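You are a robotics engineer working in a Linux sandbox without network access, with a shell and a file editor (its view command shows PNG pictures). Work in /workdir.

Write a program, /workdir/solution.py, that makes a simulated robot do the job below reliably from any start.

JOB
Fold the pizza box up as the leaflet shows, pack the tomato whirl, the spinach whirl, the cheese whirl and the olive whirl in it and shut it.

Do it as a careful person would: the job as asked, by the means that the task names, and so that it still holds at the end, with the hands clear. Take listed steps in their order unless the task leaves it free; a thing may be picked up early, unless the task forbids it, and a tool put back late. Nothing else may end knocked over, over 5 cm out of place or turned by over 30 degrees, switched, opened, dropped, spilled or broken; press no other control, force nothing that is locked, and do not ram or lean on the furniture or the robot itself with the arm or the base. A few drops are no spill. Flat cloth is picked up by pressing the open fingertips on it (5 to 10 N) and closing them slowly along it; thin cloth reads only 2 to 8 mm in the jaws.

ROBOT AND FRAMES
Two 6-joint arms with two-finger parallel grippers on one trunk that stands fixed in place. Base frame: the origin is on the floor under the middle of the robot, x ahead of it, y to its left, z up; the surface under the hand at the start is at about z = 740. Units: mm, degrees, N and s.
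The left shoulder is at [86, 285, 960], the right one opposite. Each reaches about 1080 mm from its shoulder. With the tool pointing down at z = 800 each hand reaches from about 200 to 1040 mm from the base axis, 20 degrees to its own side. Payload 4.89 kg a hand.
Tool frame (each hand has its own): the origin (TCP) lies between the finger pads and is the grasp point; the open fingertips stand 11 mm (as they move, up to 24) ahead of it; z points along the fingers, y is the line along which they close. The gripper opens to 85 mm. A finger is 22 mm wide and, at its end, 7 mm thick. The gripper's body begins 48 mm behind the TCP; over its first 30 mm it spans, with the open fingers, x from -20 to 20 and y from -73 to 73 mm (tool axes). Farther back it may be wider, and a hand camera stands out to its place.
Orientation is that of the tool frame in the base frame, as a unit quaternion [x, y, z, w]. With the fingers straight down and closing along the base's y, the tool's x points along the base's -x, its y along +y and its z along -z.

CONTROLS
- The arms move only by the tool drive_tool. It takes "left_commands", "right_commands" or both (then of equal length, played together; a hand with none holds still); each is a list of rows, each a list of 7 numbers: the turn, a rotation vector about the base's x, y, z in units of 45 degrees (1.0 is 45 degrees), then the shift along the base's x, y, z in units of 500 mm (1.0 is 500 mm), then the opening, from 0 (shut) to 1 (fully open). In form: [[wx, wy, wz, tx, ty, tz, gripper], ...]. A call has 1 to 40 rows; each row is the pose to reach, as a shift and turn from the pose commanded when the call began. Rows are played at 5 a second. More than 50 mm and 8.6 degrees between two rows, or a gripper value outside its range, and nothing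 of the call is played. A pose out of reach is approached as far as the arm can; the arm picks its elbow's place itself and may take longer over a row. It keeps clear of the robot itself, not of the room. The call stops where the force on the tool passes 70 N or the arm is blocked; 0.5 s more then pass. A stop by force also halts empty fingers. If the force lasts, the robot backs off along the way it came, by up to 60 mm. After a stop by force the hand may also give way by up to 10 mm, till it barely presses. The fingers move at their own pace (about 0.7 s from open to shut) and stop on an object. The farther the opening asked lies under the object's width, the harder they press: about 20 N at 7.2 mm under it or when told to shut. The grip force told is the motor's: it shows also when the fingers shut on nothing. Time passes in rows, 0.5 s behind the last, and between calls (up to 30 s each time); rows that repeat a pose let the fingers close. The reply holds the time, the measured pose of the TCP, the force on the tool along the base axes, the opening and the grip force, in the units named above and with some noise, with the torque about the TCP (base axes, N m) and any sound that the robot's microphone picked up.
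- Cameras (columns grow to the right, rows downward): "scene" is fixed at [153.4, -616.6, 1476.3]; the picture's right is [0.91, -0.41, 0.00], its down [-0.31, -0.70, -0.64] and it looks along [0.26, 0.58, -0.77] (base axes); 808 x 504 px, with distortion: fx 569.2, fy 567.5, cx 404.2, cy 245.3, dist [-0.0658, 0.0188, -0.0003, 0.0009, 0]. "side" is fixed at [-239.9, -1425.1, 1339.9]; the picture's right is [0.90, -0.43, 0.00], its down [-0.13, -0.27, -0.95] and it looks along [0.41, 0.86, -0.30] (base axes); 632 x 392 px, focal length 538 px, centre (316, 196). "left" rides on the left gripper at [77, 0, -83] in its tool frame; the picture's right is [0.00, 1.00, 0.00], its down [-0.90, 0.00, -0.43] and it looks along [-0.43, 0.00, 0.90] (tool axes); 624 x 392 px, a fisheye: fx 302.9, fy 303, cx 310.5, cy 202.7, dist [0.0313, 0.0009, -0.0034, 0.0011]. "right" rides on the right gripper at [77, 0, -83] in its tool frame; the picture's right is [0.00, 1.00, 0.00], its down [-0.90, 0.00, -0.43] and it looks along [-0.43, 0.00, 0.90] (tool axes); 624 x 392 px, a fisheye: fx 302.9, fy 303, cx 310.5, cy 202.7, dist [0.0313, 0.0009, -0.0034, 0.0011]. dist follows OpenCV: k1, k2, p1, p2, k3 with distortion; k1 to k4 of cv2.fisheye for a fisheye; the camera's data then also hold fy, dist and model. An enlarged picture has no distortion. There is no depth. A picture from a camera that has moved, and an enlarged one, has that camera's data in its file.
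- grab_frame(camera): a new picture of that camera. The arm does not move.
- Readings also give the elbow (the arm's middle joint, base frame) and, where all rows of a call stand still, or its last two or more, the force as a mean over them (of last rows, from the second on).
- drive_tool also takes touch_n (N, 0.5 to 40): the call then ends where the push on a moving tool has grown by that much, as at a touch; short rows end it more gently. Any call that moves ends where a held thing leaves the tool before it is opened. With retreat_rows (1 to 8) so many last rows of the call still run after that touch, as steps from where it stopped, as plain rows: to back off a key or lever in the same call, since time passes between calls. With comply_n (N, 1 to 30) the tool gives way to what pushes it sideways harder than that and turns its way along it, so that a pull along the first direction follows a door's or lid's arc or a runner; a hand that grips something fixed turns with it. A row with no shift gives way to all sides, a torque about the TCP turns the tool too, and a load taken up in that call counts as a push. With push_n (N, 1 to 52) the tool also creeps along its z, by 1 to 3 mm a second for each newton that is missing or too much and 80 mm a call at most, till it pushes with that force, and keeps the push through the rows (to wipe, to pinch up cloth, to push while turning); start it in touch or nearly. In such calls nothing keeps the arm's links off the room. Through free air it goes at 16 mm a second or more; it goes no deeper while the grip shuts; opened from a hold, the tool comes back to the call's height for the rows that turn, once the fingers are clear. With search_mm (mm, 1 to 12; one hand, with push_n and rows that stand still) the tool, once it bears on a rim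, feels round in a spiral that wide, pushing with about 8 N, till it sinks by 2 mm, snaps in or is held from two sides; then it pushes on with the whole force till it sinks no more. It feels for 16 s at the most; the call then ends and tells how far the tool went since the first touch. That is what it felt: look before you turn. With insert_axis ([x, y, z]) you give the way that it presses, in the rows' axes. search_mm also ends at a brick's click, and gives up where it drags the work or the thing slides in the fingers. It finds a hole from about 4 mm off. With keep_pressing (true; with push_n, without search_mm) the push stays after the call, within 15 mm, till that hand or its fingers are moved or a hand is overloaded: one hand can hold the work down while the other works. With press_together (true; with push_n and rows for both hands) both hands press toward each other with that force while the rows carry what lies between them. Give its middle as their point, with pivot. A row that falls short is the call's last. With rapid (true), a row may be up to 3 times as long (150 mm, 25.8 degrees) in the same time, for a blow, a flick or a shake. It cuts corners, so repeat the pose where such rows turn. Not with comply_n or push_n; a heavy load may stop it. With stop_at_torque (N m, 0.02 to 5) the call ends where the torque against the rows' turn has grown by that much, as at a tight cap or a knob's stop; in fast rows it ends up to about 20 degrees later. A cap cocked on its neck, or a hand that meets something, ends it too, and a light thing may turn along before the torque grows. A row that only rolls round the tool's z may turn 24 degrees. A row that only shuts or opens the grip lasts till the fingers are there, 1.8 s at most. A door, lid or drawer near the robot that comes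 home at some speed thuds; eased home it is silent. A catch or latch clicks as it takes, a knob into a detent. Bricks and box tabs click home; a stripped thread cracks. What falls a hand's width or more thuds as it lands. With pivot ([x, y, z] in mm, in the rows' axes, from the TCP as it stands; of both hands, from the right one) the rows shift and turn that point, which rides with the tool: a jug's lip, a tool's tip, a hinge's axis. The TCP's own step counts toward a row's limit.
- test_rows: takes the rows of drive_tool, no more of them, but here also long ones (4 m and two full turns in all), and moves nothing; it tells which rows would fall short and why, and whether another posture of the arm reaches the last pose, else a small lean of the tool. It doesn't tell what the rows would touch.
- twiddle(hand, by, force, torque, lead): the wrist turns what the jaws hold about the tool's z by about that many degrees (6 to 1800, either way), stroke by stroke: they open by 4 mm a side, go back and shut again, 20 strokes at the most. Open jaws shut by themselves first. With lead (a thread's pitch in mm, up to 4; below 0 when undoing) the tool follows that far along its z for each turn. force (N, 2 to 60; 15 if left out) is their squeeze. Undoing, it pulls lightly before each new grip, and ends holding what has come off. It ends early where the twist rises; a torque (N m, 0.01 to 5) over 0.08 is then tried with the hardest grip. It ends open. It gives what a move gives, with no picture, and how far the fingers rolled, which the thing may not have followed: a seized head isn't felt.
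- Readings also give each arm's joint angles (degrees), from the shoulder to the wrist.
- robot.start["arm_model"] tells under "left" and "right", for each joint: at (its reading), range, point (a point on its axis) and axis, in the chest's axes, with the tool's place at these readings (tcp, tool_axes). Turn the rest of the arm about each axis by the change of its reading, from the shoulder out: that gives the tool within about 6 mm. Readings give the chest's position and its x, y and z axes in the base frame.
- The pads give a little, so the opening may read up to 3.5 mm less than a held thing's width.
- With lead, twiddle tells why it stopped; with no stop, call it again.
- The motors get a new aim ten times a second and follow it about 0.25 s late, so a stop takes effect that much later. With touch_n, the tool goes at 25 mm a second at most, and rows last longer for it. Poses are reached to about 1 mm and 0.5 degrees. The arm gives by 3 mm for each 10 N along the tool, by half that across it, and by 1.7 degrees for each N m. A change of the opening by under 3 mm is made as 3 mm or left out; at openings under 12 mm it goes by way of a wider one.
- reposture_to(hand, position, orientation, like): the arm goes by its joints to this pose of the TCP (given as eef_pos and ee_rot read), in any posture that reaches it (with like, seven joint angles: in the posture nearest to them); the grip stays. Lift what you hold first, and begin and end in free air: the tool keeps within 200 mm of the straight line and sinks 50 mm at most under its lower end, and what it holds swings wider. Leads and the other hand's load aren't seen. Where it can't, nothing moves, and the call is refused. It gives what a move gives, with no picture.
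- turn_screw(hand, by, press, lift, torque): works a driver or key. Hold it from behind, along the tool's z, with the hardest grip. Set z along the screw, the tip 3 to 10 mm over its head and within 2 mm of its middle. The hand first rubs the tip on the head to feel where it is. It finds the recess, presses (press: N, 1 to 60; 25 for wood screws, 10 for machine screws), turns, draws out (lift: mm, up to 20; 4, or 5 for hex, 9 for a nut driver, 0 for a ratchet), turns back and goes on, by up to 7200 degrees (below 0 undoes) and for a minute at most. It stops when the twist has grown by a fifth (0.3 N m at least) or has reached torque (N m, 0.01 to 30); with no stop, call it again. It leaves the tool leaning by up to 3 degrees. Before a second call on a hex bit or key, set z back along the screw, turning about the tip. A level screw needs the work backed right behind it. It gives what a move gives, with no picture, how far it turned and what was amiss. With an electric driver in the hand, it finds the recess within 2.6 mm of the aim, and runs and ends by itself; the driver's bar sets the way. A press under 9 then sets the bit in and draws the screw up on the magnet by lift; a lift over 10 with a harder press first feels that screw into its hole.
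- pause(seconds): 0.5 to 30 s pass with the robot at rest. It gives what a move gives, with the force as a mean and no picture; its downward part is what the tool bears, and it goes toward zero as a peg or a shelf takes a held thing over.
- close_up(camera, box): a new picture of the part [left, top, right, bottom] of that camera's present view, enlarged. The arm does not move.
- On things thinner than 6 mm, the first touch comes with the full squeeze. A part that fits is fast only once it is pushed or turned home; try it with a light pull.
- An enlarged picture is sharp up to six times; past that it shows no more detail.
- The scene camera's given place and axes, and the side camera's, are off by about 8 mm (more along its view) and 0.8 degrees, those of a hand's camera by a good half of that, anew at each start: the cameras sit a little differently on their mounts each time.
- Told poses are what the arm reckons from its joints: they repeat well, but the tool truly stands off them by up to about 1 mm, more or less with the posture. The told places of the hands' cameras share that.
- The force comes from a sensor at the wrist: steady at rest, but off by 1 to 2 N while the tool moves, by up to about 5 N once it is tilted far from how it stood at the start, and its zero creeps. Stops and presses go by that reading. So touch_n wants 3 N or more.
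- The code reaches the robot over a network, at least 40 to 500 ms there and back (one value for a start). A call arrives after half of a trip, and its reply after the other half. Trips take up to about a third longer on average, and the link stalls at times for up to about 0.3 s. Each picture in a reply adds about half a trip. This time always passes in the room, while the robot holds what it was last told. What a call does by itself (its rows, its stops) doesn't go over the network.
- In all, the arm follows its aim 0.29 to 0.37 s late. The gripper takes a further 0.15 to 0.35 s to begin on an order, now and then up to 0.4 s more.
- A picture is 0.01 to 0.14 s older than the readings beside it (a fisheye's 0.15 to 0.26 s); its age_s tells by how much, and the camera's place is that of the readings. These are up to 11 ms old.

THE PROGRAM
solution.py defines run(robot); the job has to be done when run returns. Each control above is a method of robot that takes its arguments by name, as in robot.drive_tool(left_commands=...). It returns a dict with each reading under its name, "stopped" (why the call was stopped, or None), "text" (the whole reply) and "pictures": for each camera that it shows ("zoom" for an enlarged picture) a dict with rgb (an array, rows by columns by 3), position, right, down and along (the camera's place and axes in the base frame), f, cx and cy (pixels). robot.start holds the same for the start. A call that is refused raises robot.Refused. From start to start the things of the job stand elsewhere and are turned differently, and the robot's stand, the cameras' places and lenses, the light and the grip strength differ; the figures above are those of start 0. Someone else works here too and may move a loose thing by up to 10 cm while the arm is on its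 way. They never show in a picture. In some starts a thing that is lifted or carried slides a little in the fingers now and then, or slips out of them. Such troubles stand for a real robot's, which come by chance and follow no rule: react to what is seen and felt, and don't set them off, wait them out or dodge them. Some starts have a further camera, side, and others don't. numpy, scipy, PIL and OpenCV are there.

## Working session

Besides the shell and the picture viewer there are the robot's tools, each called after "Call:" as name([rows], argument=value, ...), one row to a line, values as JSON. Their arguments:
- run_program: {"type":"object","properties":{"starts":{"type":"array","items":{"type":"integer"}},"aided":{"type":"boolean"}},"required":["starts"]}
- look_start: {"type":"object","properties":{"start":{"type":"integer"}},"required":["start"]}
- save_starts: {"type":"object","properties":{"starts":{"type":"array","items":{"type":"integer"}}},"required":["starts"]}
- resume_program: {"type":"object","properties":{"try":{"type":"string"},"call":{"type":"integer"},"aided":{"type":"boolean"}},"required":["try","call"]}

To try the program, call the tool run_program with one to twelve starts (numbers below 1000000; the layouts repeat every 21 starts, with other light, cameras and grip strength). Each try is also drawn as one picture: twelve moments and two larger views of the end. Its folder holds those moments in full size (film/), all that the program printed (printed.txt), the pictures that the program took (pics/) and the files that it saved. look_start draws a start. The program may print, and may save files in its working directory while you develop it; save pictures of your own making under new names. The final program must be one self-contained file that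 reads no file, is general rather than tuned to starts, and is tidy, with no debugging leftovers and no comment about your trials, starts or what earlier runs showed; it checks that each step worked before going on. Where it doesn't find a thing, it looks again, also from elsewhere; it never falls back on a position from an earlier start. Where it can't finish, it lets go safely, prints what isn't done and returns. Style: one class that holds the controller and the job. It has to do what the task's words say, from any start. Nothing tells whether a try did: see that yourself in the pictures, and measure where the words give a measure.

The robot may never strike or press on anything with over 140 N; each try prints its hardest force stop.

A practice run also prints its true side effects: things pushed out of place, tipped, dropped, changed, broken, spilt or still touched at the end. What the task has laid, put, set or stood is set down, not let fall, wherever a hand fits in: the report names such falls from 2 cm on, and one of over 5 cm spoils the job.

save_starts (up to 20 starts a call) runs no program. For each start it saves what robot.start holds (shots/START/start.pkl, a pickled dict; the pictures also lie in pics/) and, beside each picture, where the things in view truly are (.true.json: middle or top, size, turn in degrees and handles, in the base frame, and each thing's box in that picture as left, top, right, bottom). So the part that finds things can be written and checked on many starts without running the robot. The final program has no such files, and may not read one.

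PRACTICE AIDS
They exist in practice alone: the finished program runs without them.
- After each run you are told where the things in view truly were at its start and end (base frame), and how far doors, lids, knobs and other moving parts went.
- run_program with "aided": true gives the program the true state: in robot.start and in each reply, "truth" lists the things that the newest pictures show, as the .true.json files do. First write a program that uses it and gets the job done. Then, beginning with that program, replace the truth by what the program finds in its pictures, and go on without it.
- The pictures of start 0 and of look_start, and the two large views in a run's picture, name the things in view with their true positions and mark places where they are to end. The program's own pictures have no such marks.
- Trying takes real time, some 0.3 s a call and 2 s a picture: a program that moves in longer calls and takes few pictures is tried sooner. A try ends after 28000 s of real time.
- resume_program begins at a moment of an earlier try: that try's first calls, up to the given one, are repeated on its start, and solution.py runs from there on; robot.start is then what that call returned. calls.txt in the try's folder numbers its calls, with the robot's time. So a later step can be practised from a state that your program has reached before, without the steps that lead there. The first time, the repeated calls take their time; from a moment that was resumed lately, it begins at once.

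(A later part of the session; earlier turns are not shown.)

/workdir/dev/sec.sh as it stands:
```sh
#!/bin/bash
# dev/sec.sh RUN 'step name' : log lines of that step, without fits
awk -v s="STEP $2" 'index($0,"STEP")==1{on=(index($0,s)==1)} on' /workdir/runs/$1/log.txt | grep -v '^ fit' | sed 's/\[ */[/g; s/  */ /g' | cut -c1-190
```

Call:
run_program(starts=[0,2,4,5,8,11,18,19], aided=true)

```text
start 0: the program ran to its end; ended at 489 s after 249 calls; force stops 0; side effects: none; picture: runs/059_start0/film.png
truly, at the start (base frame, mm): pizza box middle [422.0, -52.0, 741.0], turned 170.0 degrees; tomato whirl middle [551.0, 178.0, 761.0], turned -112.0 degrees; pizza box inside top [422.0, -54.0, 743.0], turned 170.0 degrees; spinach whirl middle [583.0, 257.0, 761.0], turned -42.0 degrees; cheese whirl middle [468.0, 212.0, 761.0], turned 28.0 degrees; olive whirl middle [500.0, 291.0, 761.0], turned 98.0 degrees; cooling board middle [525.0, 234.0, 745.0], turned -112.0 degrees; box leaflet middle [753.0, 12.0, 873.0], turned -91.0 degrees; pizza box left side middle [526.0, -71.0, 741.0], turned to 0.0 degrees (shut 90.0, open 0.0); pizza box left front ear middle [546.0, 39.0, 741.0], turned to -0.0 degrees (shut 90.0, open 0.0); pizza box left back ear middle [506.0, -180.0, 741.0], turned to 0.0 degrees (shut 90.0, open 0.0); pizza box front wall middle [442.0, 57.0, 741.0], turned to -0.0 degrees (shut 90.0, open 0.0); pizza box wall top middle [447.0, 84.0, 741.0], turned to -0.0 degrees (shut 90.0, open 0.0); pizza box inner wall middle [452.0, 110.0, 741.0], turned to 0.0 degrees (shut 90.0, open 0.0); pizza box back wall middle [402.0, -161.0, 741.0], turned to -0.0 degrees (shut 90.0, open 0.0); pizza box right side middle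 [318.0, -33.0, 741.0], turned to 0.0 degrees (shut 90.0, open 0.0)
truly, at the end (base frame, mm): pizza box middle [408.0, -81.0, 741.0], turned 173.0 degrees; tomato whirl middle [551.0, 178.0, 761.0], turned -112.0 degrees; pizza box inside top [408.0, -83.0, 743.0], turned 173.0 degrees; spinach whirl middle [583.0, 257.0, 761.0], turned -42.0 degrees; cheese whirl middle [468.0, 212.0, 761.0], turned 28.0 degrees; olive whirl middle [500.0, 291.0, 761.0], turned 98.0 degrees; pizza box left lid wing middle [470.0, -310.0, 759.0], turned to 44.3 degrees (shut 90.0, open 0.0); pizza box lid middle [381.0, -296.0, 746.0], turned to -1.4 degrees (shut 90.0, open 0.0); pizza box lid flap middle [368.0, -396.0, 749.0], turned to 1.1 degrees (shut 90.0, open 0.0); pizza box left back ear middle [452.0, -171.0, 766.0], turned to 89.3 degrees (shut 90.0, open 0.0); cooling board middle [525.0, 234.0, 745.0], turned -112.0 degrees; pizza box back wall middle [394.0, -191.0, 743.0], turned to 3.0 degrees (shut 90.0, open 0.0); pizza box right lid wing middle [285.0, -287.0, 747.0], turned to 0.8 degrees (shut 90.0, open 0.0); pizza box right back ear middle [343.0, -154.0, 766.0], turned to 96.1 degrees (shut 90.0, open 0.0); pizza box left side middle [489.0, -92.0, 766.0], turned to 89.2 degrees (shut 90.0, open 0.0); pizza box right side middle [327.0, -71.0, 766.0], turned to 89.2 degrees (shut 90.0, open 0.0)
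truly, parts that move: pizza box left side turns from 90 (shut) to 0 (open) degrees: 0 at the start, 0 to 146.6 on the way, 89.2 at the end; pizza box left front ear turns from 90 (shut) to 0 (open) degrees: -0 at the start, -27.9 to 142.9 on the way, 89.6 at the end; pizza box left back ear turns from 90 (shut) to 0 (open) degrees: 0 at the start, -27.9 to 154.5 on the way, 89.3 at the end; pizza box front wall turns from 90 (shut) to 0 (open) degrees: -0 at the start, -0.1 to 90.6 on the way, 89.4 at the end; pizza box wall top turns from 90 (shut) to 0 (open) degrees: -0 at the start, -0.1 to 96.5 on the way, 90.2 at the end; pizza box inner wall turns from 90 (shut) to 0 (open) degrees: 0 at the start, 0 to 104.1 on the way, 88.9 at the end; pizza box back wall turns from 90 (shut) to 0 (open) degrees: -0 at the start, -0.9 to 84.6 on the way, 3 at the end; pizza box right side turns from 90 (shut) to 0 (open) degrees: 0 at the start, 0 to 148.9 on the way, 89.2 at the end
near wing: the left arm fell short
near wing: the left arm fell short
near wing: the left arm fell short
near wing: the left arm fell short
near wing: it does not stay as it should
Not done: near wing, flap, lid, tomato whirl, spinach whirl, cheese w

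start 2: the program ran to its end; ended at 766 s after 359 calls; force stops 0; side effects: none; picture: runs/059_start2/film.png
truly, at the start (base frame, mm): pizza box middle [733.0, 12.0, 741.0], turned -168.0 degrees; tomato whirl middle [816.0, 433.0, 761.0], turned 30.0 degrees; pizza box inside top [733.0, 10.0, 743.0], turned -168.0 degrees; spinach whirl middle [742.0, 391.0, 761.0], turned 100.0 degrees; cheese whirl middle [861.0, 355.0, 761.0], turned 170.0 degrees; olive whirl middle [786.0, 313.0, 761.0], turned -120.0 degrees; pizza box right side middle [630.0, -10.0, 741.0], turned to 0.0 degrees (shut 90.0, open 0.0); pizza box right front ear middle [606.0, 100.0, 741.0], turned to -0.0 degrees (shut 90.0, open 0.0); pizza box right back ear middle [653.0, -118.0, 741.0], turned to 0.0 degrees (shut 90.0, open 0.0); pizza box front wall middle [710.0, 120.0, 741.0], turned to -0.0 degrees (shut 90.0, open 0.0); pizza box back wall middle [756.0, -96.0, 741.0], turned to -0.0 degrees (shut 90.0, open 0.0); pizza box wall top middle [704.0, 147.0, 741.0], turned to -0.0 degrees (shut 90.0, open 0.0); pizza box inner wall middle [698.0, 173.0, 741.0], turned to 0.0 degrees (shut 90.0, open 0.0); pizza box right lid wing middle [686.0, -223.0, 741.0], turned to 0.0 degrees (shut 90.0, open 0.0); pizza box left side middle [836.0, 34.0, 741.0], turned to 0.0 degrees (shut 90.0, open 0.0); cooling board middle [801.0, 373.0, 745.0], turned 30.0 degrees
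truly, at the end (base frame, mm): pizza box middle [697.0, 15.0, 741.0], turned -171.0 degrees; tomato whirl middle [737.0, -14.0, 754.0], turned -16.0 degrees; pizza box inside top [698.0, 13.0, 743.0], turned -171.0 degrees; spinach whirl middle [671.0, -24.0, 754.0], turned 55.0 degrees; cheese whirl middle [727.0, 52.0, 754.0], turned 126.0 degrees; olive whirl middle [786.0, 313.0, 761.0], turned -120.0 degrees; pizza box right lid wing middle [636.0, -163.0, 847.0], turned to 56.2 degrees (shut 90.0, open 0.0); pizza box lid flap middle [730.0, -195.0, 909.0], turned to 92.5 degrees (shut 90.0, open 0.0); pizza box lid middle [724.0, -159.0, 835.0], turned to 10.8 degrees (shut 90.0, open 0.0); pizza box right front ear middle [633.0, 89.0, 766.0], turned to 89.6 degrees (shut 90.0, open 0.0); pizza box wall top middle [685.0, 97.0, 790.0], turned to 89.3 degrees (shut 90.0, open 0.0); pizza box right back ear middle [655.0, -74.0, 766.0], turned to 95.4 degrees (shut 90.0, open 0.0); pizza box front wall middle [684.0, 100.0, 766.0], turned to 89.4 degrees (shut 90.0, open 0.0); pizza box inner wall middle [685.0, 93.0, 766.0], turned to 89.8 degrees (shut 90.0, open 0.0)
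truly, parts that move: pizza box right side turns from 90 (shut) to 0 (open) degrees: 0 at the start, 0 to 147 on the way, 89.2 at the end; pizza box right front ear turns from 90 (shut) to 0 (open) degrees: -0 at the start, -28.8 to 149.6 on the way, 89.6 at the end; pizza box right back ear turns from 90 (shut) to 0 (open) degrees: 0 at the start, -28.8 to 163 on the way, 95.4 at the end; pizza box front wall turns from 90 (shut) to 0 (open) degrees: -0 at the start, -0.1 to 90.6 on the way, 89.4 at the end; pizza box back wall turns from 90 (shut) to 0 (open) degrees: -0 at the start, -0.3 to 83 on the way, 39.6 at the end; pizza box wall top turns from 90 (shut) to 0 (open) degrees: -0 at the start, -0 to 96.5 on the way, 89.3 at the end; pizza box inner wall turns from 90 (shut) to 0 (open) degrees: 0 at the start, 0 to 108.7 on the way, 89.8 at the end; pizza box right lid wing turns from 90 (shut) to 0 (open) degrees: 0 at the start, 0 to 104.4 on the way, 56.2 at the end
olive whirl: it is not where it was
olive whirl: it is not where it was
olive whirl: it is not where it was
olive whirl: it is not where it was
olive whirl: it is not where it was
olive whirl: it is not where it was
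olive whirl: it is not where it was
olive whirl: it does not get into the box
Not done: olive whirl, wings in, lid shut.

start 4: the program ran to its end; ended at 756 s after 374 calls; force stops 0; side effects: none; picture: runs/059_start4/film.png
truly, at the start (base frame, mm): pizza box middle [592.0, -2.0, 741.0], turned -164.0 degrees; tomato whirl middle [687.0, 440.0, 761.0], turned 69.0 degrees; pizza box inside top [592.0, -4.0, 743.0], turned -164.0 degrees; spinach whirl middle [657.0, 360.0, 761.0], turned 139.0 degrees; cheese whirl middle [772.0, 408.0, 761.0], turned -151.0 degrees; olive whirl middle [741.0, 328.0, 761.0], turned -81.0 degrees; pizza box right side middle [490.0, -31.0, 741.0], turned to 0.0 degrees (shut 90.0, open 0.0); pizza box front wall middle [562.0, 104.0, 741.0], turned to -0.0 degrees (shut 90.0, open 0.0); pizza box back wall middle [622.0, -109.0, 741.0], turned to -0.0 degrees (shut 90.0, open 0.0); pizza box right front ear middle [460.0, 78.0, 741.0], turned to -0.0 degrees (shut 90.0, open 0.0); pizza box wall top middle [555.0, 131.0, 741.0], turned to -0.0 degrees (shut 90.0, open 0.0); pizza box left side middle [694.0, 26.0, 741.0], turned to 0.0 degrees (shut 90.0, open 0.0); pizza box right back ear middle [520.0, -137.0, 741.0], turned to 0.0 degrees (shut 90.0, open 0.0); pizza box inner wall middle [548.0, 157.0, 741.0], turned to 0.0 degrees (shut 90.0, open 0.0); pizza box left front ear middle [664.0, 134.0, 741.0], turned to -0.0 degrees (shut 90.0, open 0.0); pizza box left back ear middle [723.0, -80.0, 741.0], turned to 0.0 degrees (shut 90.0, open 0.0)
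truly, at the end (base frame, mm): pizza box middle [497.0, 91.0, 741.0], turned -172.0 degrees; tomato whirl middle [533.0, 63.0, 754.0], turned -19.0 degrees; pizza box inside top [497.0, 90.0, 743.0], turned -172.0 degrees; spinach whirl middle [468.0, 52.0, 754.0], turned 95.0 degrees; cheese whirl middle [524.0, 130.0, 754.0], turned 145.0 degrees; olive whirl middle [462.0, 118.0, 754.0], turned -125.0 degrees; pizza box wall top middle [486.0, 174.0, 790.0], turned to 89.8 degrees (shut 90.0, open 0.0); pizza box right front ear middle [434.0, 167.0, 766.0], turned to 89.6 degrees (shut 90.0, open 0.0); pizza box front wall middle [486.0, 178.0, 766.0], turned to 89.4 degrees (shut 90.0, open 0.0); pizza box inner wall middle [486.0, 170.0, 766.0], turned to 89.3 degrees (shut 90.0, open 0.0); pizza box lid flap middle [487.0, 166.0, 763.0], turned to 91.3 degrees (shut 90.0, open 0.0); pizza box left front ear middle [538.0, 181.0, 766.0], turned to 89.6 degrees (shut 90.0, open 0.0); pizza box lid middle [498.0, 87.0, 786.0], turned to 91.9 degrees (shut 90.0, open 0.0); pizza box right lid wing middle [420.0, 79.0, 767.0], turned to 87.8 degrees (shut 90.0, open 0.0); pizza box right side middle [416.0, 81.0, 766.0], turned to 89.7 degrees (shut 90.0, open 0.0); pizza box left lid wing middle [574.0, 99.0, 767.0], turned to 87.8 degrees (shut 90.0, open 0.0)
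truly, parts that move: pizza box right side turns from 90 (shut) to 0 (open) degrees: 0 at the start, 0 to 147.2 on the way, 89.7 at the end; pizza box front wall turns from 90 (shut) to 0 (open) degrees: -0 at the start, -0.1 to 90.6 on the way, 89.4 at the end; pizza box back wall turns from 90 (shut) to 0 (open) degrees: -0 at the start, -0.7 to 90.4 on the way, 90.4 at the end; pizza box right front ear turns from 90 (shut) to 0 (open) degrees: -0 at the start, -29.7 to 148.2 on the way, 89.6 at the end; pizza box wall top turns from 90 (shut) to 0 (open) degrees: -0 at the start, -0 to 96.4 on the way, 89.8 at the end; pizza box left side turns from 90 (shut) to 0 (open) degrees: 0 at the start, 0 to 146.6 on the way, 89.5 at the end; pizza box right back ear turns from 90 (shut) to 0 (open) degrees: 0 at the start, -29.7 to 164.8 on the way, 96 at the end; pizza box inner wall turns from 90 (shut) to 0 (open) degrees: 0 at the start, 0 to 107.7 on the way, 89.3 at the end
flap: the right hand does not feel what it should
flap: the right hand does not feel what it should
spinach whirl: it is not where it was
spinach whirl: it is not where it was
spinach whirl: it is not where it was
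The box is folded, packed and shut.

start 5: the program ran to its end; ended at 793 s after 364 calls; force stops 0; side effects: none; picture: runs/059_start5/film.png
truly, at the start (base frame, mm): pizza box middle [621.0, -59.0, 741.0], turned 176.0 degrees; tomato whirl middle [577.0, 349.0, 761.0], turned 125.0 degrees; pizza box inside top [621.0, -61.0, 743.0], turned 176.0 degrees; spinach whirl middle [626.0, 279.0, 761.0], turned -165.0 degrees; cheese whirl middle [651.0, 401.0, 761.0], turned -95.0 degrees; olive whirl middle [700.0, 330.0, 761.0], turned -25.0 degrees; cooling board middle [638.0, 340.0, 745.0], turned 125.0 degrees; pizza box right side middle [516.0, -52.0, 741.0], turned to 0.0 degrees (shut 90.0, open 0.0); pizza box right back ear middle [509.0, -162.0, 741.0], turned to 0.0 degrees (shut 90.0, open 0.0); pizza box back wall middle [614.0, -170.0, 741.0], turned to -0.0 degrees (shut 90.0, open 0.0); pizza box right front ear middle [524.0, 60.0, 741.0], turned to -0.0 degrees (shut 90.0, open 0.0); pizza box front wall middle [629.0, 51.0, 741.0], turned to -0.0 degrees (shut 90.0, open 0.0); pizza box wall top middle [631.0, 78.0, 741.0], turned to -0.0 degrees (shut 90.0, open 0.0); pizza box left side middle [727.0, -67.0, 741.0], turned to 0.0 degrees (shut 90.0, open 0.0); pizza box inner wall middle [633.0, 105.0, 741.0], turned to 0.0 degrees (shut 90.0, open 0.0); pizza box left back ear middle [719.0, -177.0, 741.0], turned to 0.0 degrees (shut 90.0, open 0.0)
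truly, at the end (base frame, mm): pizza box middle [499.0, -54.0, 741.0], turned -170.0 degrees; tomato whirl middle [539.0, -83.0, 754.0], turned 83.0 degrees; pizza box inside top [499.0, -56.0, 743.0], turned -170.0 degrees; spinach whirl middle [478.0, -98.0, 754.0], turned 77.0 degrees; cheese whirl middle [526.0, -16.0, 754.0], turned -137.0 degrees; olive whirl middle [462.0, -29.0, 754.0], turned -68.0 degrees; pizza box right back ear middle [459.0, -143.0, 766.0], turned to 96.2 degrees (shut 90.0, open 0.0); pizza box back wall middle [514.0, -139.0, 766.0], turned to 90.7 degrees (shut 90.0, open 0.0); cooling board middle [638.0, 340.0, 745.0], turned 125.0 degrees; pizza box left back ear middle [567.0, -124.0, 766.0], turned to 96.6 degrees (shut 90.0, open 0.0); pizza box right lid wing middle [423.0, -69.0, 767.0], turned to 87.8 degrees (shut 90.0, open 0.0); pizza box right side middle [419.0, -68.0, 766.0], turned to 89.7 degrees (shut 90.0, open 0.0); pizza box lid middle [500.0, -58.0, 786.0], turned to 91.6 degrees (shut 90.0, open 0.0); pizza box wall top middle [485.0, 28.0, 790.0], turned to 90.5 degrees (shut 90.0, open 0.0); pizza box front wall middle [484.0, 31.0, 766.0], turned to 89.4 degrees (shut 90.0, open 0.0); pizza box right front ear middle [433.0, 19.0, 766.0], turned to 89.6 degrees (shut 90.0, open 0.0)
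truly, parts that move: pizza box right side turns from 90 (shut) to 0 (open) degrees: 0 at the start, 0 to 147.7 on the way, 89.7 at the end; pizza box right back ear turns from 90 (shut) to 0 (open) degrees: 0 at the start, -32.2 to 164.4 on the way, 96.2 at the end; pizza box back wall turns from 90 (shut) to 0 (open) degrees: -0 at the start, -0.8 to 90.7 on the way, 90.7 at the end; pizza box right front ear turns from 90 (shut) to 0 (open) degrees: -0 at the start, -32.2 to 149.2 on the way, 89.6 at the end; pizza box front wall turns from 90 (shut) to 0 (open) degrees: -0 at the start, -0 to 90.6 on the way, 89.4 at the end; pizza box wall top turns from 90 (shut) to 0 (open) degrees: -0 at the start, -0.1 to 94 on the way, 90.5 at the end; pizza box left side turns from 90 (shut) to 0 (open) degrees: 0 at the start, 0 to 146.7 on the way, 89.7 at the end; pizza box inner wall turns from 90 (shut) to 0 (open) degrees: 0 at the start, 0 to 107.8 on the way, 88.7 at the end
far side: the left hand does not feel what it should
spinach whirl: it does not stay in the fingers
The box is folded, packed and shut.

start 8: the program ran to its end; ended at 847 s after 362 calls; force stops 0; side effects: none; picture: runs/059_start8/film.png
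truly, at the start (base frame, mm): pizza box middle [749.0, 106.0, 741.0], turned 176.0 degrees; tomato whirl middle [823.0, 564.0, 761.0], turned 10.0 degrees; pizza box inside top [748.0, 104.0, 743.0], turned 176.0 degrees; spinach whirl middle [739.0, 548.0, 761.0], turned 80.0 degrees; cheese whirl middle [839.0, 475.0, 761.0], turned 150.0 degrees; olive whirl middle [755.0, 460.0, 761.0], turned -140.0 degrees; pizza box right back ear middle [636.0, 3.0, 741.0], turned to 0.0 degrees (shut 90.0, open 0.0); pizza box right side middle [643.0, 113.0, 741.0], turned to 0.0 degrees (shut 90.0, open 0.0); pizza box right lid wing middle [638.0, -106.0, 741.0], turned to 0.0 degrees (shut 90.0, open 0.0); pizza box back wall middle [741.0, -5.0, 741.0], turned to -0.0 degrees (shut 90.0, open 0.0); pizza box right front ear middle [651.0, 225.0, 741.0], turned to -0.0 degrees (shut 90.0, open 0.0); pizza box lid middle [733.0, -110.0, 741.0], turned to 0.0 degrees (shut 90.0, open 0.0); pizza box front wall middle [756.0, 216.0, 741.0], turned to -0.0 degrees (shut 90.0, open 0.0); pizza box wall top middle [758.0, 244.0, 741.0], turned to -0.0 degrees (shut 90.0, open 0.0); pizza box left back ear middle [846.0, -11.0, 741.0], turned to 0.0 degrees (shut 90.0, open 0.0); pizza box lid flap middle [726.0, -210.0, 741.0], turned to 0.0 degrees (shut 90.0, open 0.0)
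truly, at the end (base frame, mm): pizza box middle [698.0, 71.0, 741.0], turned -176.0 degrees; tomato whirl middle [732.0, 42.0, 754.0], turned -73.0 degrees; pizza box inside top [698.0, 69.0, 743.0], turned -176.0 degrees; spinach whirl middle [666.0, 34.0, 754.0], turned 16.0 degrees; cheese whirl middle [729.0, 105.0, 754.0], turned 107.0 degrees; olive whirl middle [662.0, 100.0, 754.0], turned 179.0 degrees; pizza box right front ear middle [639.0, 150.0, 766.0], turned to 89.6 degrees (shut 90.0, open 0.0); pizza box wall top middle [691.0, 154.0, 790.0], turned to 88.9 degrees (shut 90.0, open 0.0); pizza box front wall middle [691.0, 157.0, 766.0], turned to 89.4 degrees (shut 90.0, open 0.0); pizza box inner wall middle [691.0, 150.0, 766.0], turned to 90.2 degrees (shut 90.0, open 0.0); pizza box right side middle [616.0, 64.0, 766.0], turned to 89.7 degrees (shut 90.0, open 0.0); pizza box lid flap middle [692.0, 146.0, 763.0], turned to 91.7 degrees (shut 90.0, open 0.0); pizza box right lid wing middle [620.0, 63.0, 767.0], turned to 87.8 degrees (shut 90.0, open 0.0)
truly, parts that move: pizza box right back ear turns from 90 (shut) to 0 (open) degrees: 0 at the start, -29.5 to 166.4 on the way, 97.4 at the end; pizza box right side turns from 90 (shut) to 0 (open) degrees: 0 at the start, 0 to 147.1 on the way, 89.7 at the end; pizza box right lid wing turns from 90 (shut) to 0 (open) degrees: 0 at the start, 0 to 109.5 on the way, 87.8 at the end; pizza box back wall turns from 90 (shut) to 0 (open) degrees: -0 at the start, -0.2 to 90.7 on the way, 90.7 at the end; pizza box right front ear turns from 90 (shut) to 0 (open) degrees: -0 at the start, -29.5 to 147.8 on the way, 89.6 at the end; pizza box lid turns from 90 (shut) to 0 (open) degrees: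 0 at the start, -3.1 to 91.7 on the way, 91.6 at the end; pizza box front wall turns from 90 (shut) to 0 (open) degrees: -0 at the start, -0.1 to 90.7 on the way, 89.4 at the end; pizza box wall top turns from 90 (shut) to 0 (open) degrees: -0 at the start, -0 to 96.6 on the way, 88.9 at the end
spinach whirl: it is not where it was
The box is folded, packed and shut.

start 11: the program ran to its end; ended at 773 s after 348 calls; force stops 0; side effects: none; picture: runs/059_start11/film.png
truly, at the start (base frame, mm): pizza box middle [622.0, -404.0, 741.0], turned 131.0 degrees; tomato whirl middle [823.0, -160.0, 761.0], turned 160.0 degrees; pizza box inside top [621.0, -405.0, 743.0], turned 131.0 degrees; spinach whirl middle [904.0, -190.0, 761.0], turned -130.0 degrees; cheese whirl middle [854.0, -76.0, 761.0], turned -60.0 degrees; olive whirl middle [935.0, -105.0, 761.0], turned 10.0 degrees; pizza box back wall middle [539.0, -477.0, 741.0], turned to -0.0 degrees (shut 90.0, open 0.0); pizza box right back ear middle [470.0, -397.0, 741.0], turned to 0.0 degrees (shut 90.0, open 0.0); pizza box right side middle [553.0, -324.0, 741.0], turned to 0.0 degrees (shut 90.0, open 0.0); pizza box right lid wing middle [395.0, -477.0, 741.0], turned to 0.0 degrees (shut 90.0, open 0.0); pizza box lid middle [460.0, -547.0, 741.0], turned to 0.0 degrees (shut 90.0, open 0.0); pizza box left back ear middle [609.0, -556.0, 741.0], turned to 0.0 degrees (shut 90.0, open 0.0); pizza box left side middle [692.0, -483.0, 741.0], turned to 0.0 degrees (shut 90.0, open 0.0); pizza box left lid wing middle [521.0, -620.0, 741.0], turned to 0.0 degrees (shut 90.0, open 0.0); pizza box front wall middle [706.0, -330.0, 741.0], turned to -0.0 degrees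 (shut 90.0, open 0.0); pizza box right front ear middle [637.0, -250.0, 741.0], turned to -0.0 degrees (shut 90.0, open 0.0)
truly, at the end (base frame, mm): pizza box middle [570.0, -304.0, 741.0], turned 141.0 degrees; tomato whirl middle [575.0, -351.0, 754.0], turned -155.0 degrees; pizza box inside top [569.0, -305.0, 743.0], turned 141.0 degrees; spinach whirl middle [525.0, -309.0, 754.0], turned -83.0 degrees; cheese whirl middle [618.0, -299.0, 754.0], turned -13.0 degrees; olive whirl middle [565.0, -257.0, 754.0], turned 41.0 degrees; pizza box right back ear middle [477.0, -332.0, 766.0], turned to 95.1 degrees (shut 90.0, open 0.0); pizza box back wall middle [516.0, -371.0, 766.0], turned to 90.7 degrees (shut 90.0, open 0.0); pizza box lid middle [568.0, -307.0, 786.0], turned to 91.7 degrees (shut 90.0, open 0.0); pizza box right lid wing middle [509.0, -256.0, 767.0], turned to 87.8 degrees (shut 90.0, open 0.0); pizza box right side middle [507.0, -252.0, 766.0], turned to 89.6 degrees (shut 90.0, open 0.0); pizza box left back ear middle [563.0, -400.0, 766.0], turned to 99.6 degrees (shut 90.0, open 0.0); pizza box wall top middle [623.0, -239.0, 790.0], turned to 89.8 degrees (shut 90.0, open 0.0); pizza box right front ear middle [583.0, -206.0, 766.0], turned to 89.6 degrees (shut 90.0, open 0.0); pizza box left lid wing middle [629.0, -355.0, 767.0], turned to 87.8 degrees (shut 90.0, open 0.0); pizza box left side middle [633.0, -356.0, 766.0], turned to 89.8 degrees (shut 90.0, open 0.0)
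truly, parts that move: pizza box back wall turns from 90 (shut) to 0 (open) degrees: -0 at the start, -0.6 to 90.7 on the way, 90.7 at the end; pizza box right back ear turns from 90 (shut) to 0 (open) degrees: 0 at the start, -34.5 to 162.2 on the way, 95.1 at the end; pizza box right side turns from 90 (shut) to 0 (open) degrees: 0 at the start, 0 to 148.3 on the way, 89.6 at the end; pizza box right lid wing turns from 90 (shut) to 0 (open) degrees: 0 at the start, 0 to 106.8 on the way, 87.8 at the end; pizza box lid turns from 90 (shut) to 0 (open) degrees: 0 at the start, -3.3 to 91.7 on the way, 91.7 at the end; pizza box left back ear turns from 90 (shut) to 0 (open) degrees: 0 at the start, -27.9 to 169.9 on the way, 99.6 at the end; pizza box left side turns from 90 (shut) to 0 (open) degrees: 0 at the start, 0 to 146.5 on the way, 89.8 at the end; pizza box left lid wing turns from 90 (shut) to 0 (open) degrees: 0 at the start, 0 to 101.8 on the way, 87.8 at the end
far side: the right hand does not feel what it should
The box is folded, packed and shut.

start 18: the program ran to its end; ended at 761 s after 367 calls; force stops 0; side effects: none; picture: runs/059_start18/film.png
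truly, at the start (base frame, mm): pizza box middle [809.0, 62.0, 741.0], turned 166.0 degrees; tomato whirl middle [979.0, 296.0, 761.0], turned -96.0 degrees; pizza box inside top [809.0, 60.0, 743.0], turned 166.0 degrees; spinach whirl middle [988.0, 382.0, 761.0], turned -26.0 degrees; cheese whirl middle [889.0, 306.0, 761.0], turned 44.0 degrees; olive whirl middle [899.0, 392.0, 761.0], turned 114.0 degrees; pizza box right back ear middle [681.0, -21.0, 741.0], turned to 0.0 degrees (shut 90.0, open 0.0); pizza box right lid wing middle [665.0, -129.0, 741.0], turned to 0.0 degrees (shut 90.0, open 0.0); pizza box right side middle [707.0, 86.0, 741.0], turned to 0.0 degrees (shut 90.0, open 0.0); pizza box back wall middle [784.0, -46.0, 741.0], turned to -0.0 degrees (shut 90.0, open 0.0); pizza box lid middle [759.0, -149.0, 741.0], turned to 0.0 degrees (shut 90.0, open 0.0); pizza box lid flap middle [735.0, -247.0, 741.0], turned to 0.0 degrees (shut 90.0, open 0.0); pizza box right front ear middle [733.0, 196.0, 741.0], turned to -0.0 degrees (shut 90.0, open 0.0); pizza box left lid wing middle [851.0, -174.0, 741.0], turned to 0.0 degrees (shut 90.0, open 0.0); pizza box left back ear middle [886.0, -70.0, 741.0], turned to 0.0 degrees (shut 90.0, open 0.0); pizza box front wall middle [835.0, 169.0, 741.0], turned to -0.0 degrees (shut 90.0, open 0.0)
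truly, at the end (base frame, mm): pizza box middle [688.0, 79.0, 741.0], turned -176.0 degrees; tomato whirl middle [726.0, 47.0, 754.0], turned -140.0 degrees; pizza box inside top [688.0, 77.0, 743.0], turned -176.0 degrees; spinach whirl middle [660.0, 41.0, 754.0], turned -69.0 degrees; cheese whirl middle [723.0, 112.0, 754.0], turned 2.0 degrees; olive whirl middle [654.0, 108.0, 754.0], turned 51.0 degrees; pizza box right front ear middle [629.0, 158.0, 766.0], turned to 89.6 degrees (shut 90.0, open 0.0); pizza box wall top middle [681.0, 162.0, 790.0], turned to 89.4 degrees (shut 90.0, open 0.0); pizza box front wall middle [681.0, 166.0, 766.0], turned to 89.4 degrees (shut 90.0, open 0.0); pizza box inner wall middle [681.0, 159.0, 766.0], turned to 89.8 degrees (shut 90.0, open 0.0); pizza box lid flap middle [682.0, 154.0, 763.0], turned to 91.9 degrees (shut 90.0, open 0.0); pizza box right side middle [606.0, 73.0, 766.0], turned to 89.6 degrees (shut 90.0, open 0.0); pizza box right lid wing middle [610.0, 71.0, 767.0], turned to 87.8 degrees (shut 90.0, open 0.0); pizza box left front ear middle [733.0, 166.0, 766.0], turned to 89.6 degrees (shut 90.0, open 0.0); pizza box lid middle [688.0, 75.0, 786.0], turned to 91.7 degrees (shut 90.0, open 0.0)
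truly, parts that move: pizza box right back ear turns from 90 (shut) to 0 (open) degrees: 0 at the start, -29.7 to 160.2 on the way, 93.3 at the end; pizza box right lid wing turns from 90 (shut) to 0 (open) degrees: 0 at the start, 0 to 114 on the way, 87.8 at the end; pizza box right side turns from 90 (shut) to 0 (open) degrees: 0 at the start, 0 to 147.2 on the way, 89.6 at the end; pizza box back wall turns from 90 (shut) to 0 (open) degrees: -0 at the start, -0.3 to 90.6 on the way, 90.6 at the end; pizza box lid turns from 90 (shut) to 0 (open) degrees: 0 at the start, -3.2 to 91.7 on the way, 91.7 at the end; pizza box lid flap turns from 90 (shut) to 0 (open) degrees: 0 at the start, 0 to 156.4 on the way, 91.9 at the end; pizza box right front ear turns from 90 (shut) to 0 (open) degrees: -0 at the start, -29.8 to 146.8 on the way, 89.6 at the end; pizza box left lid wing turns from 90 (shut) to 0 (open) degrees: 0 at the start, 0 to 111.8 on the way, 87.8 at the end
olive whirl: it is not where it was
The box is folded, packed and shut.

start 19: the program ran to its end; ended at 744 s after 355 calls; force stops 0; side effects: none; picture: runs/059_start19/film.png
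truly, at the start (base frame, mm): pizza box middle [761.0, 21.0, 741.0], turned 161.0 degrees; tomato whirl middle [832.0, 294.0, 761.0], turned -143.0 degrees; pizza box inside top [761.0, 19.0, 743.0], turned 161.0 degrees; spinach whirl middle [901.0, 346.0, 761.0], turned -73.0 degrees; cheese whirl middle [778.0, 366.0, 761.0], turned -3.0 degrees; olive whirl middle [846.0, 418.0, 761.0], turned 67.0 degrees; pizza box right back ear middle [626.0, -49.0, 741.0], turned to 0.0 degrees (shut 90.0, open 0.0); pizza box right side middle [662.0, 56.0, 741.0], turned to 0.0 degrees (shut 90.0, open 0.0); pizza box right lid wing middle [599.0, -155.0, 741.0], turned to 0.0 degrees (shut 90.0, open 0.0); pizza box back wall middle [725.0, -84.0, 741.0], turned to -0.0 degrees (shut 90.0, open 0.0); pizza box lid middle [691.0, -183.0, 741.0], turned to 0.0 degrees (shut 90.0, open 0.0); pizza box right front ear middle [698.0, 162.0, 741.0], turned to -0.0 degrees (shut 90.0, open 0.0); pizza box lid flap middle [658.0, -279.0, 741.0], turned to 0.0 degrees (shut 90.0, open 0.0); pizza box left back ear middle [825.0, -118.0, 741.0], turned to 0.0 degrees (shut 90.0, open 0.0); pizza box front wall middle [798.0, 126.0, 741.0], turned to -0.0 degrees (shut 90.0, open 0.0); pizza box left lid wing middle [780.0, -218.0, 741.0], turned to 0.0 degrees (shut 90.0, open 0.0)
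truly, at the end (base frame, mm): pizza box middle [702.0, 5.0, 741.0], turned -175.0 degrees; tomato whirl middle [739.0, -27.0, 754.0], turned 175.0 degrees; pizza box inside top [702.0, 3.0, 743.0], turned -175.0 degrees; spinach whirl middle [674.0, -34.0, 754.0], turned -115.0 degrees; cheese whirl middle [733.0, 40.0, 754.0], turned -53.0 degrees; olive whirl middle [666.0, 34.0, 754.0], turned 5.0 degrees; pizza box right front ear middle [642.0, 83.0, 766.0], turned to 89.6 degrees (shut 90.0, open 0.0); pizza box right back ear middle [655.0, -80.0, 766.0], turned to 96.9 degrees (shut 90.0, open 0.0); pizza box wall top middle [694.0, 88.0, 790.0], turned to 89.2 degrees (shut 90.0, open 0.0)
truly, parts that move: pizza box right back ear turns from 90 (shut) to 0 (open) degrees: 0 at the start, -29.3 to 166 on the way, 96.9 at the end; pizza box right side turns from 90 (shut) to 0 (open) degrees: 0 at the start, 0 to 147.1 on the way, 89.7 at the end; pizza box right lid wing turns from 90 (shut) to 0 (open) degrees: 0 at the start, 0 to 111 on the way, 87.8 at the end; pizza box back wall turns from 90 (shut) to 0 (open) degrees: -0 at the start, -0.3 to 90.6 on the way, 90.6 at the end; pizza box lid turns from 90 (shut) to 0 (open) degrees: 0 at the start, -4.1 to 91.7 on the way, 91.7 at the end; pizza box right front ear turns from 90 (shut) to 0 (open) degrees: -0 at the start, -29.4 to 148.8 on the way, 89.6 at the end; pizza box lid flap turns from 90 (shut) to 0 (open) degrees: 0 at the start, 0 to 156.3 on the way, 91.9 at the end; pizza box left back ear turns from 90 (shut) to 0 (open) degrees: 0 at the start, -27.9 to 157.9 on the way, 92.4 at the end
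The box is folded, packed and shut.
```

```bash
cd /workdir; grep '^edge' runs/059_start0/log.txt; dev/sec.sh 059_start0 'near wing' | head -30; echo; awk '/^STEP olive/{on=1} on' runs/059_start2/log.txt | sed 's/\[ */[/g; s/  */ /g' | cut -c1-150 | head -24
```

```text
edge [  0.  279.7] wall 578 place [404.7 -82.2   0. ] mounts [-4.7 -3.5  2.  -0.5 -0.1  0.5] [-0.3  0.7 -2.1 -0.6 -0.  -0. ]
STEP near wing #188 hand=left lean=0 swing=0 t392
 #192 r [0.7 0.4 -0.6] [0.5 -0.9 -0.2] bw=6 [-1.1 0.1 0.3]
 #193 r [1.2 -0. -0.9] [-0.4 -1.6 0.3] [-1.1 0.1 0.3]
 #194 r [-0.1 0.2 -0.3] [-0.5 0.7 51.3] [-1.1 0.5 0.3]
 #198 l [-0.3 1. 0.8] [0.5 1.2 8. ] nfe=90 [-1.4 -0.4 0.2]
 >> left hand out of reach, approached as far as the arm can: row 3 (row 3: the arm would meet the other arm; short by 4.0 mm and 0.0 degrees)
 #199 l [-3.8 0.4 13.2] [0.1 0.4 0.2] [-1.4 -0.4 0.2]
near wing: the left arm fell short
 >> left hand out of reach, approached as far as the arm can: row 8 (row 8: the arm would meet the other arm; short by 3.0 mm and 0.0 degrees)
STEP near wing #203 hand=left lean=0 swing=0 t415
 #207 r [6.8 0.1 0.9] [0.1 -1.8 0.4] [-1.2 0.3 0.1]
 #208 r [7. -0.4 0.9] [-0. -1.3 0.7] bw=6 [-1.2 0.3 0.2]
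 #209 r [5.6 0.2 -0.2] [-1.7 1.5 48.2] [-1.2 0.7 0.3]
 #213 l [-0.4 0.6 0.7] [-1.3 0.8 7.2] nfe=90 [-1.5 -0.2 0.2]
 >> left hand out of reach, approached as far as the arm can: row 3 (row 3: the arm would meet the other arm; short by 4.0 mm and 0.0 degrees)
 #214 l [-3.6 0.4 13.4] [-0.2 0.1 0.2] [-1.5 -0.2 0.2]
near wing: the left arm fell short
 >> left hand out of reach, approached as far as the arm can: row 8 (row 8: the arm would meet the other arm; short by 5.0 mm and 0.0 degrees)
STEP near wing #218 hand=left lean=0 swing=0 t439
 #222 r [13.6 -0.6 2.3] [1.2 -1.9 0.1] [-0.9 0.2 0.1]
 #223 r [13.3 -0.5 2.4] [0.3 -1.4 0.2] bw=4 [-0.9 0.3 0.2]
 #224 r [11.5 0.1 -0.1] [-1.2 0.2 40.5] [-0.9 0.3 0.2]
 #228 l [-1.9 1.1 0.7] [-1.7 2.5 7.5] nfe=90 [-1.2 -0.3 0.2]
 >> left hand out of reach, approached as far as the arm can: row 3 (row 3: the arm would meet the other arm; short by 4.0 mm and 0.0 degrees)
 #229 l [-4.3 0.3 13.1] [0.7 -0. -0.4] [-1.2 -0.3 0.2]
near wing: the left arm fell short
 >> left hand out of reach, approached as far as the arm can: row 8 (row 8: the arm would meet the other arm; short by 3.0 mm and 0.0 degrees)
STEP near wing #233 hand=left lean=0 swing=0 t462
 #237 r [19.9 -0.9 3.8] [0.2 -1. 0.3] [-1.1 0.2 -0. ]
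 #238 r [20.4 -1.2 3.6] [-0.4 -1.3 0.3] bw=4 [-1. 0.3 -0.1]

STEP olive #309 hand=left azimuth=180 lean=0 turned=45 t681
 #311 l [-0.2 -0.2 1. ] [-0.6 0.4 0.7] o72.5 g0.1 [1.9 2.2 0.1]
 whirls#312 olive [-0.9 -1.6]
olive whirl: it is not where it was
 fit#316 0.94 [699.4 16.9 8.8] err [2. 2.3 -0.1] fw=93/89 wt=89/89 iw=90/90 bw=39/40 lid=12/? fla=94/? fs=94/89 ffe=87/90 fbe=92/95 fw=47/? ns=87/89 n
 whirls#316 olive [10. 27.5] cheese [1.5 -1. ] tomato [2. -1.] spinach [0.5 -1.5]
STEP olive #316 hand=left azimuth=180 lean=0 turned=45 t692
 #318 l [0.4 -0.7 0.5] [-0.1 0.3 0.6] o72.5 g0.0 [2.3 2.2 0.1]
 whirls#319 olive [-1.7 -1.2]
olive whirl: it is not where it was
 fit#323 0.94 [699.7 17. 8.8] err [2.3 2.4 -0.1] fw=93/89 wt=88/89 iw=90/90 bw=39/40 lid=12/? fla=94/? fs=94/89 ffe=87/90 fbe=92/95 fw=47/? ns=87/89 n
 whirls#323 olive [5.6 24.9] cheese [1.6 -0.6] tomato [2.1 -2.1] spinach [0.6 -1.1]
STEP olive #323 hand=left azimuth=180 lean=0 turned=45 t704
 #325 l [-0. -0.6 0.5] [-0.5 0.1 1. ] o72.5 g0.0 [2.5 2.3 0.1]
 whirls#326 olive [-0.5 -1.3]
olive whirl: it is not where it was
 fit#330 0.94 [699.6 17.1 8.9] err [2.2 2.5 -0. ] fw=93/89 wt=88/89 iw=90/90 bw=39/40 lid=12/? fla=94/? fs=95/89 ffe=87/90 fbe=92/95 fw=47/? ns=87/89 
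 whirls#330 olive [7.9 23.5] cheese [0.9 -0.5] tomato [1.4 -2. ] spinach [1.4 -1. ]
STEP olive #330 hand=left azimuth=180 lean=0 turned=45 t715
 #332 l [-0.2 -0.4 0.7] [-0.6 0.3 0.5] o72.5 g0.0 [2.4 2.4 0.1]
 whirls#333 olive [-1.1 -0.2]
olive whirl: it is not where it was
 fit#337 0.92 [699.9 16.7 8.8] err [2.5 2.1 -0.1] fw=93/89 wt=88/89 iw=90/90 bw=39/40 lid=12/? fla=94/? fs=95/89 ffe=88/90 fbe=92/95 fw=47/? ns=87/89 
 whirls#337 olive [5.7 26.3] cheese [0.2 -0.7] tomato [2.2 -2.2] spinach [0.7 -2.7]
```

```bash
cd /workdir; for s in 4 8 18; do echo "== $s"; grep -B3 -A1 'not where it was' runs/059_start$s/log.txt | sed 's/\[ */[/g; s/  */ /g' | cut -c1-150; done; echo == 5; grep -B12 -A8 'does not stay in' runs/059_start5/log.txt | sed 's/\[ */[/g; s/  */ /g' | cut -c1-170
```

```text
== 4
STEP spinach #263 hand=left azimuth=180 lean=0 turned=45 t562
 #265 l [-0.5 0.2 -0.3] [0.5 -0.5 0.4] o72.0 g0.2 [-0.1 0. -0.1]
 whirls#266 spinach [131.3 54.7]
spinach whirl: it is not where it was
 fit#270 0.97 [496.8 87.6 7.3] err [0.2 0.2 0.1] fw=90/89 wt=91/90 iw=90/89 bw=39/40 lid=12/? fla=91/? fs=91/89 ffe=84/90 fbe=90/93 fw=48/? ns=90/89 n
--
STEP spinach #272 hand=left azimuth=180 lean=0 turned=45 t578
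 #274 l [-0.2 -0.5 -0.4] [0.4 -0.2 0.4] o72.0 g0.0 [-0. 0.4 -0.1]
 whirls#275 spinach [129.5 50.8] olive [0.5 1.8]
spinach whirl: it is not where it was
 fit#279 0.97 [496.8 87.5 7.3] err [0.2 0.1 0.1] fw=90/89 wt=91/90 iw=90/89 bw=39/40 lid=12/? fla=91/? fs=91/89 ffe=84/90 fbe=90/93 fw=48/? ns=90/89 n
--
STEP spinach #279 hand=left azimuth=180 lean=0 turned=45 t586
 #281 l [0. -0.3 -0.5] [0.1 -0.4 0.2] o72.0 g0.0 [-0. 0.2 -0.1]
 whirls#282 spinach [130.1 51.6]
spinach whirl: it is not where it was
 fit#286 0.97 [496.7 87.6 7.3] err [0.1 0.2 0.1] fw=90/89 wt=91/90 iw=90/89 bw=39/40 lid=12/? fla=90/? fs=91/89 ffe=84/90 fbe=90/93 fw=48/? ns=90/89 n
== 8
STEP spinach #266 hand=left azimuth=220 lean=10 turned=45 t653
 #268 l [0.1 -0.2 -0.1] [-0.4 -0.5 -0.4] o72.0 g0.0 
 whirls#269 cheese [0.9 0.2] spinach [-0.6 -1.8] olive [-0.6 0.2]
spinach whirl: it is not where it was
 fit#273 0.91 [696.1 67.3 2. ] err [-0.1 0.7 0.2] fw=90/89 wt=91/89 iw=90/90 bw=39/40 lid=11/? fla=93/? fs=89/89 ffe=85/90 fbe=93/96 fw=47/? ns=90/89 
== 18
STEP olive #305 hand=left azimuth=200 lean=10 turned=45 t631
 #307 l [0.5 -0.6 0. ] [-0.2 0.2 -0.5] o72.3 g0.0 [0.5 -0.7 -0.6]
 whirls#308 olive [-1.3 -0.7]
olive whirl: it is not where it was
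 fit#312 0.96 [719.4 63.6 1.3] err [0.8 -0.8 -0.4] fw=89/89 wt=90/89 iw=90/90 bw=39/40 lid=12/? fla=93/? fs=91/89 ffe=86/90 fbe=94/95 fw=43/? ns=89/89
== 5
 #248 l [0.6 0.2 -0.4] [-1.1 -0.6 0. ] o49.2 g1.4 [1.1 0.2 -0.3]
 fit#254 0.97 [495.9 -56.5 6.8] err [0.8 -0.5 -0.1] fw=88/89 wt=104/90 iw=88/89 bw=41/? lid=9/? fla=92/91 fs=90/89 ffe=84/90 fbe=92/97 fw=53/? ns=89/89 nfe=82/90 nbe=91/9
 whirls#254 spinach [-10.4 -2.2] tomato [0.6 -2.2]
STEP spinach #254 hand=left azimuth=180 lean=0 turned=45 t588
 #256 l [0.1 0.1 0.4] [-0.6 -1.2 0.7] o72.0 g0.1 
 whirls#257 cheese [1.4 -0. ] spinach [-0.6 0.5] olive [1.9 -2.5]
 #258 l [0. -0.1 0.1] [-0.4 -1.3 0.1] o72.0 g0.0 
 #259 l [0.2 -0.1 0.4] [-0.4 -0.3 0.3] o72.0 g0.0 
 #260 l [0.1 -0.1 0.8] [-0.2 -0.3 2. ] o48.8 g2.4 
 #262 l [-0.6 0.1 -0.2] [-0.4 -0.6 -0.3] o48.8 g2.0 
 >> stopped in row 11 (left hand): the held thing left the tool; the commanded pose is now the measured one
 #264 l [51.4 90.4 -0.1] [0.1 -1.4 0.6] o48.0 g0.1 fs=89 fbe=97 ns=89 nbe=96 [0.8 -0.5 -0.1]
spinach whirl: it does not stay in the fingers
 fit#280 0.94 [495.9 -56. 6.8] err [0.8 -0. -0.2] fw=89/89 wt=104/90 iw=87/89 bw=40/? lid=10/? fla=92/91 fs=90/89 ffe=85/90 fbe=92/97 fw=54/? ns=89/89 nfe=84/90 nbe=91/96
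 whirls#280 spinach [-1.1 -0.3] tomato [0.4 -1.3]
STEP spinach #280 hand=left azimuth=240 lean=0 turned=45 t627
 #282 l [-0.6 0.4 0.2] [-0.3 -0.3 0.9] o72.0 g0.1 [0.8 -0. -0.2]
 whirls#283 spinach [-1.5 -6.1]
 #284 l [0.6 0. -0.7] [0.3 -1.2 -0.3] o72.0 g0.1 [0.8 -0. -0.2]
 #285 l [-0. 0. -0.3] [-0.9 -0.6 0.5] o72.0 g0.1 [0.8 -0. -0.2]
 #286 l [-0. -0.1 0.7] [-0.5 -0.4 3.2] o48.8 g2.1 [0.8 -0. -0.2]
```

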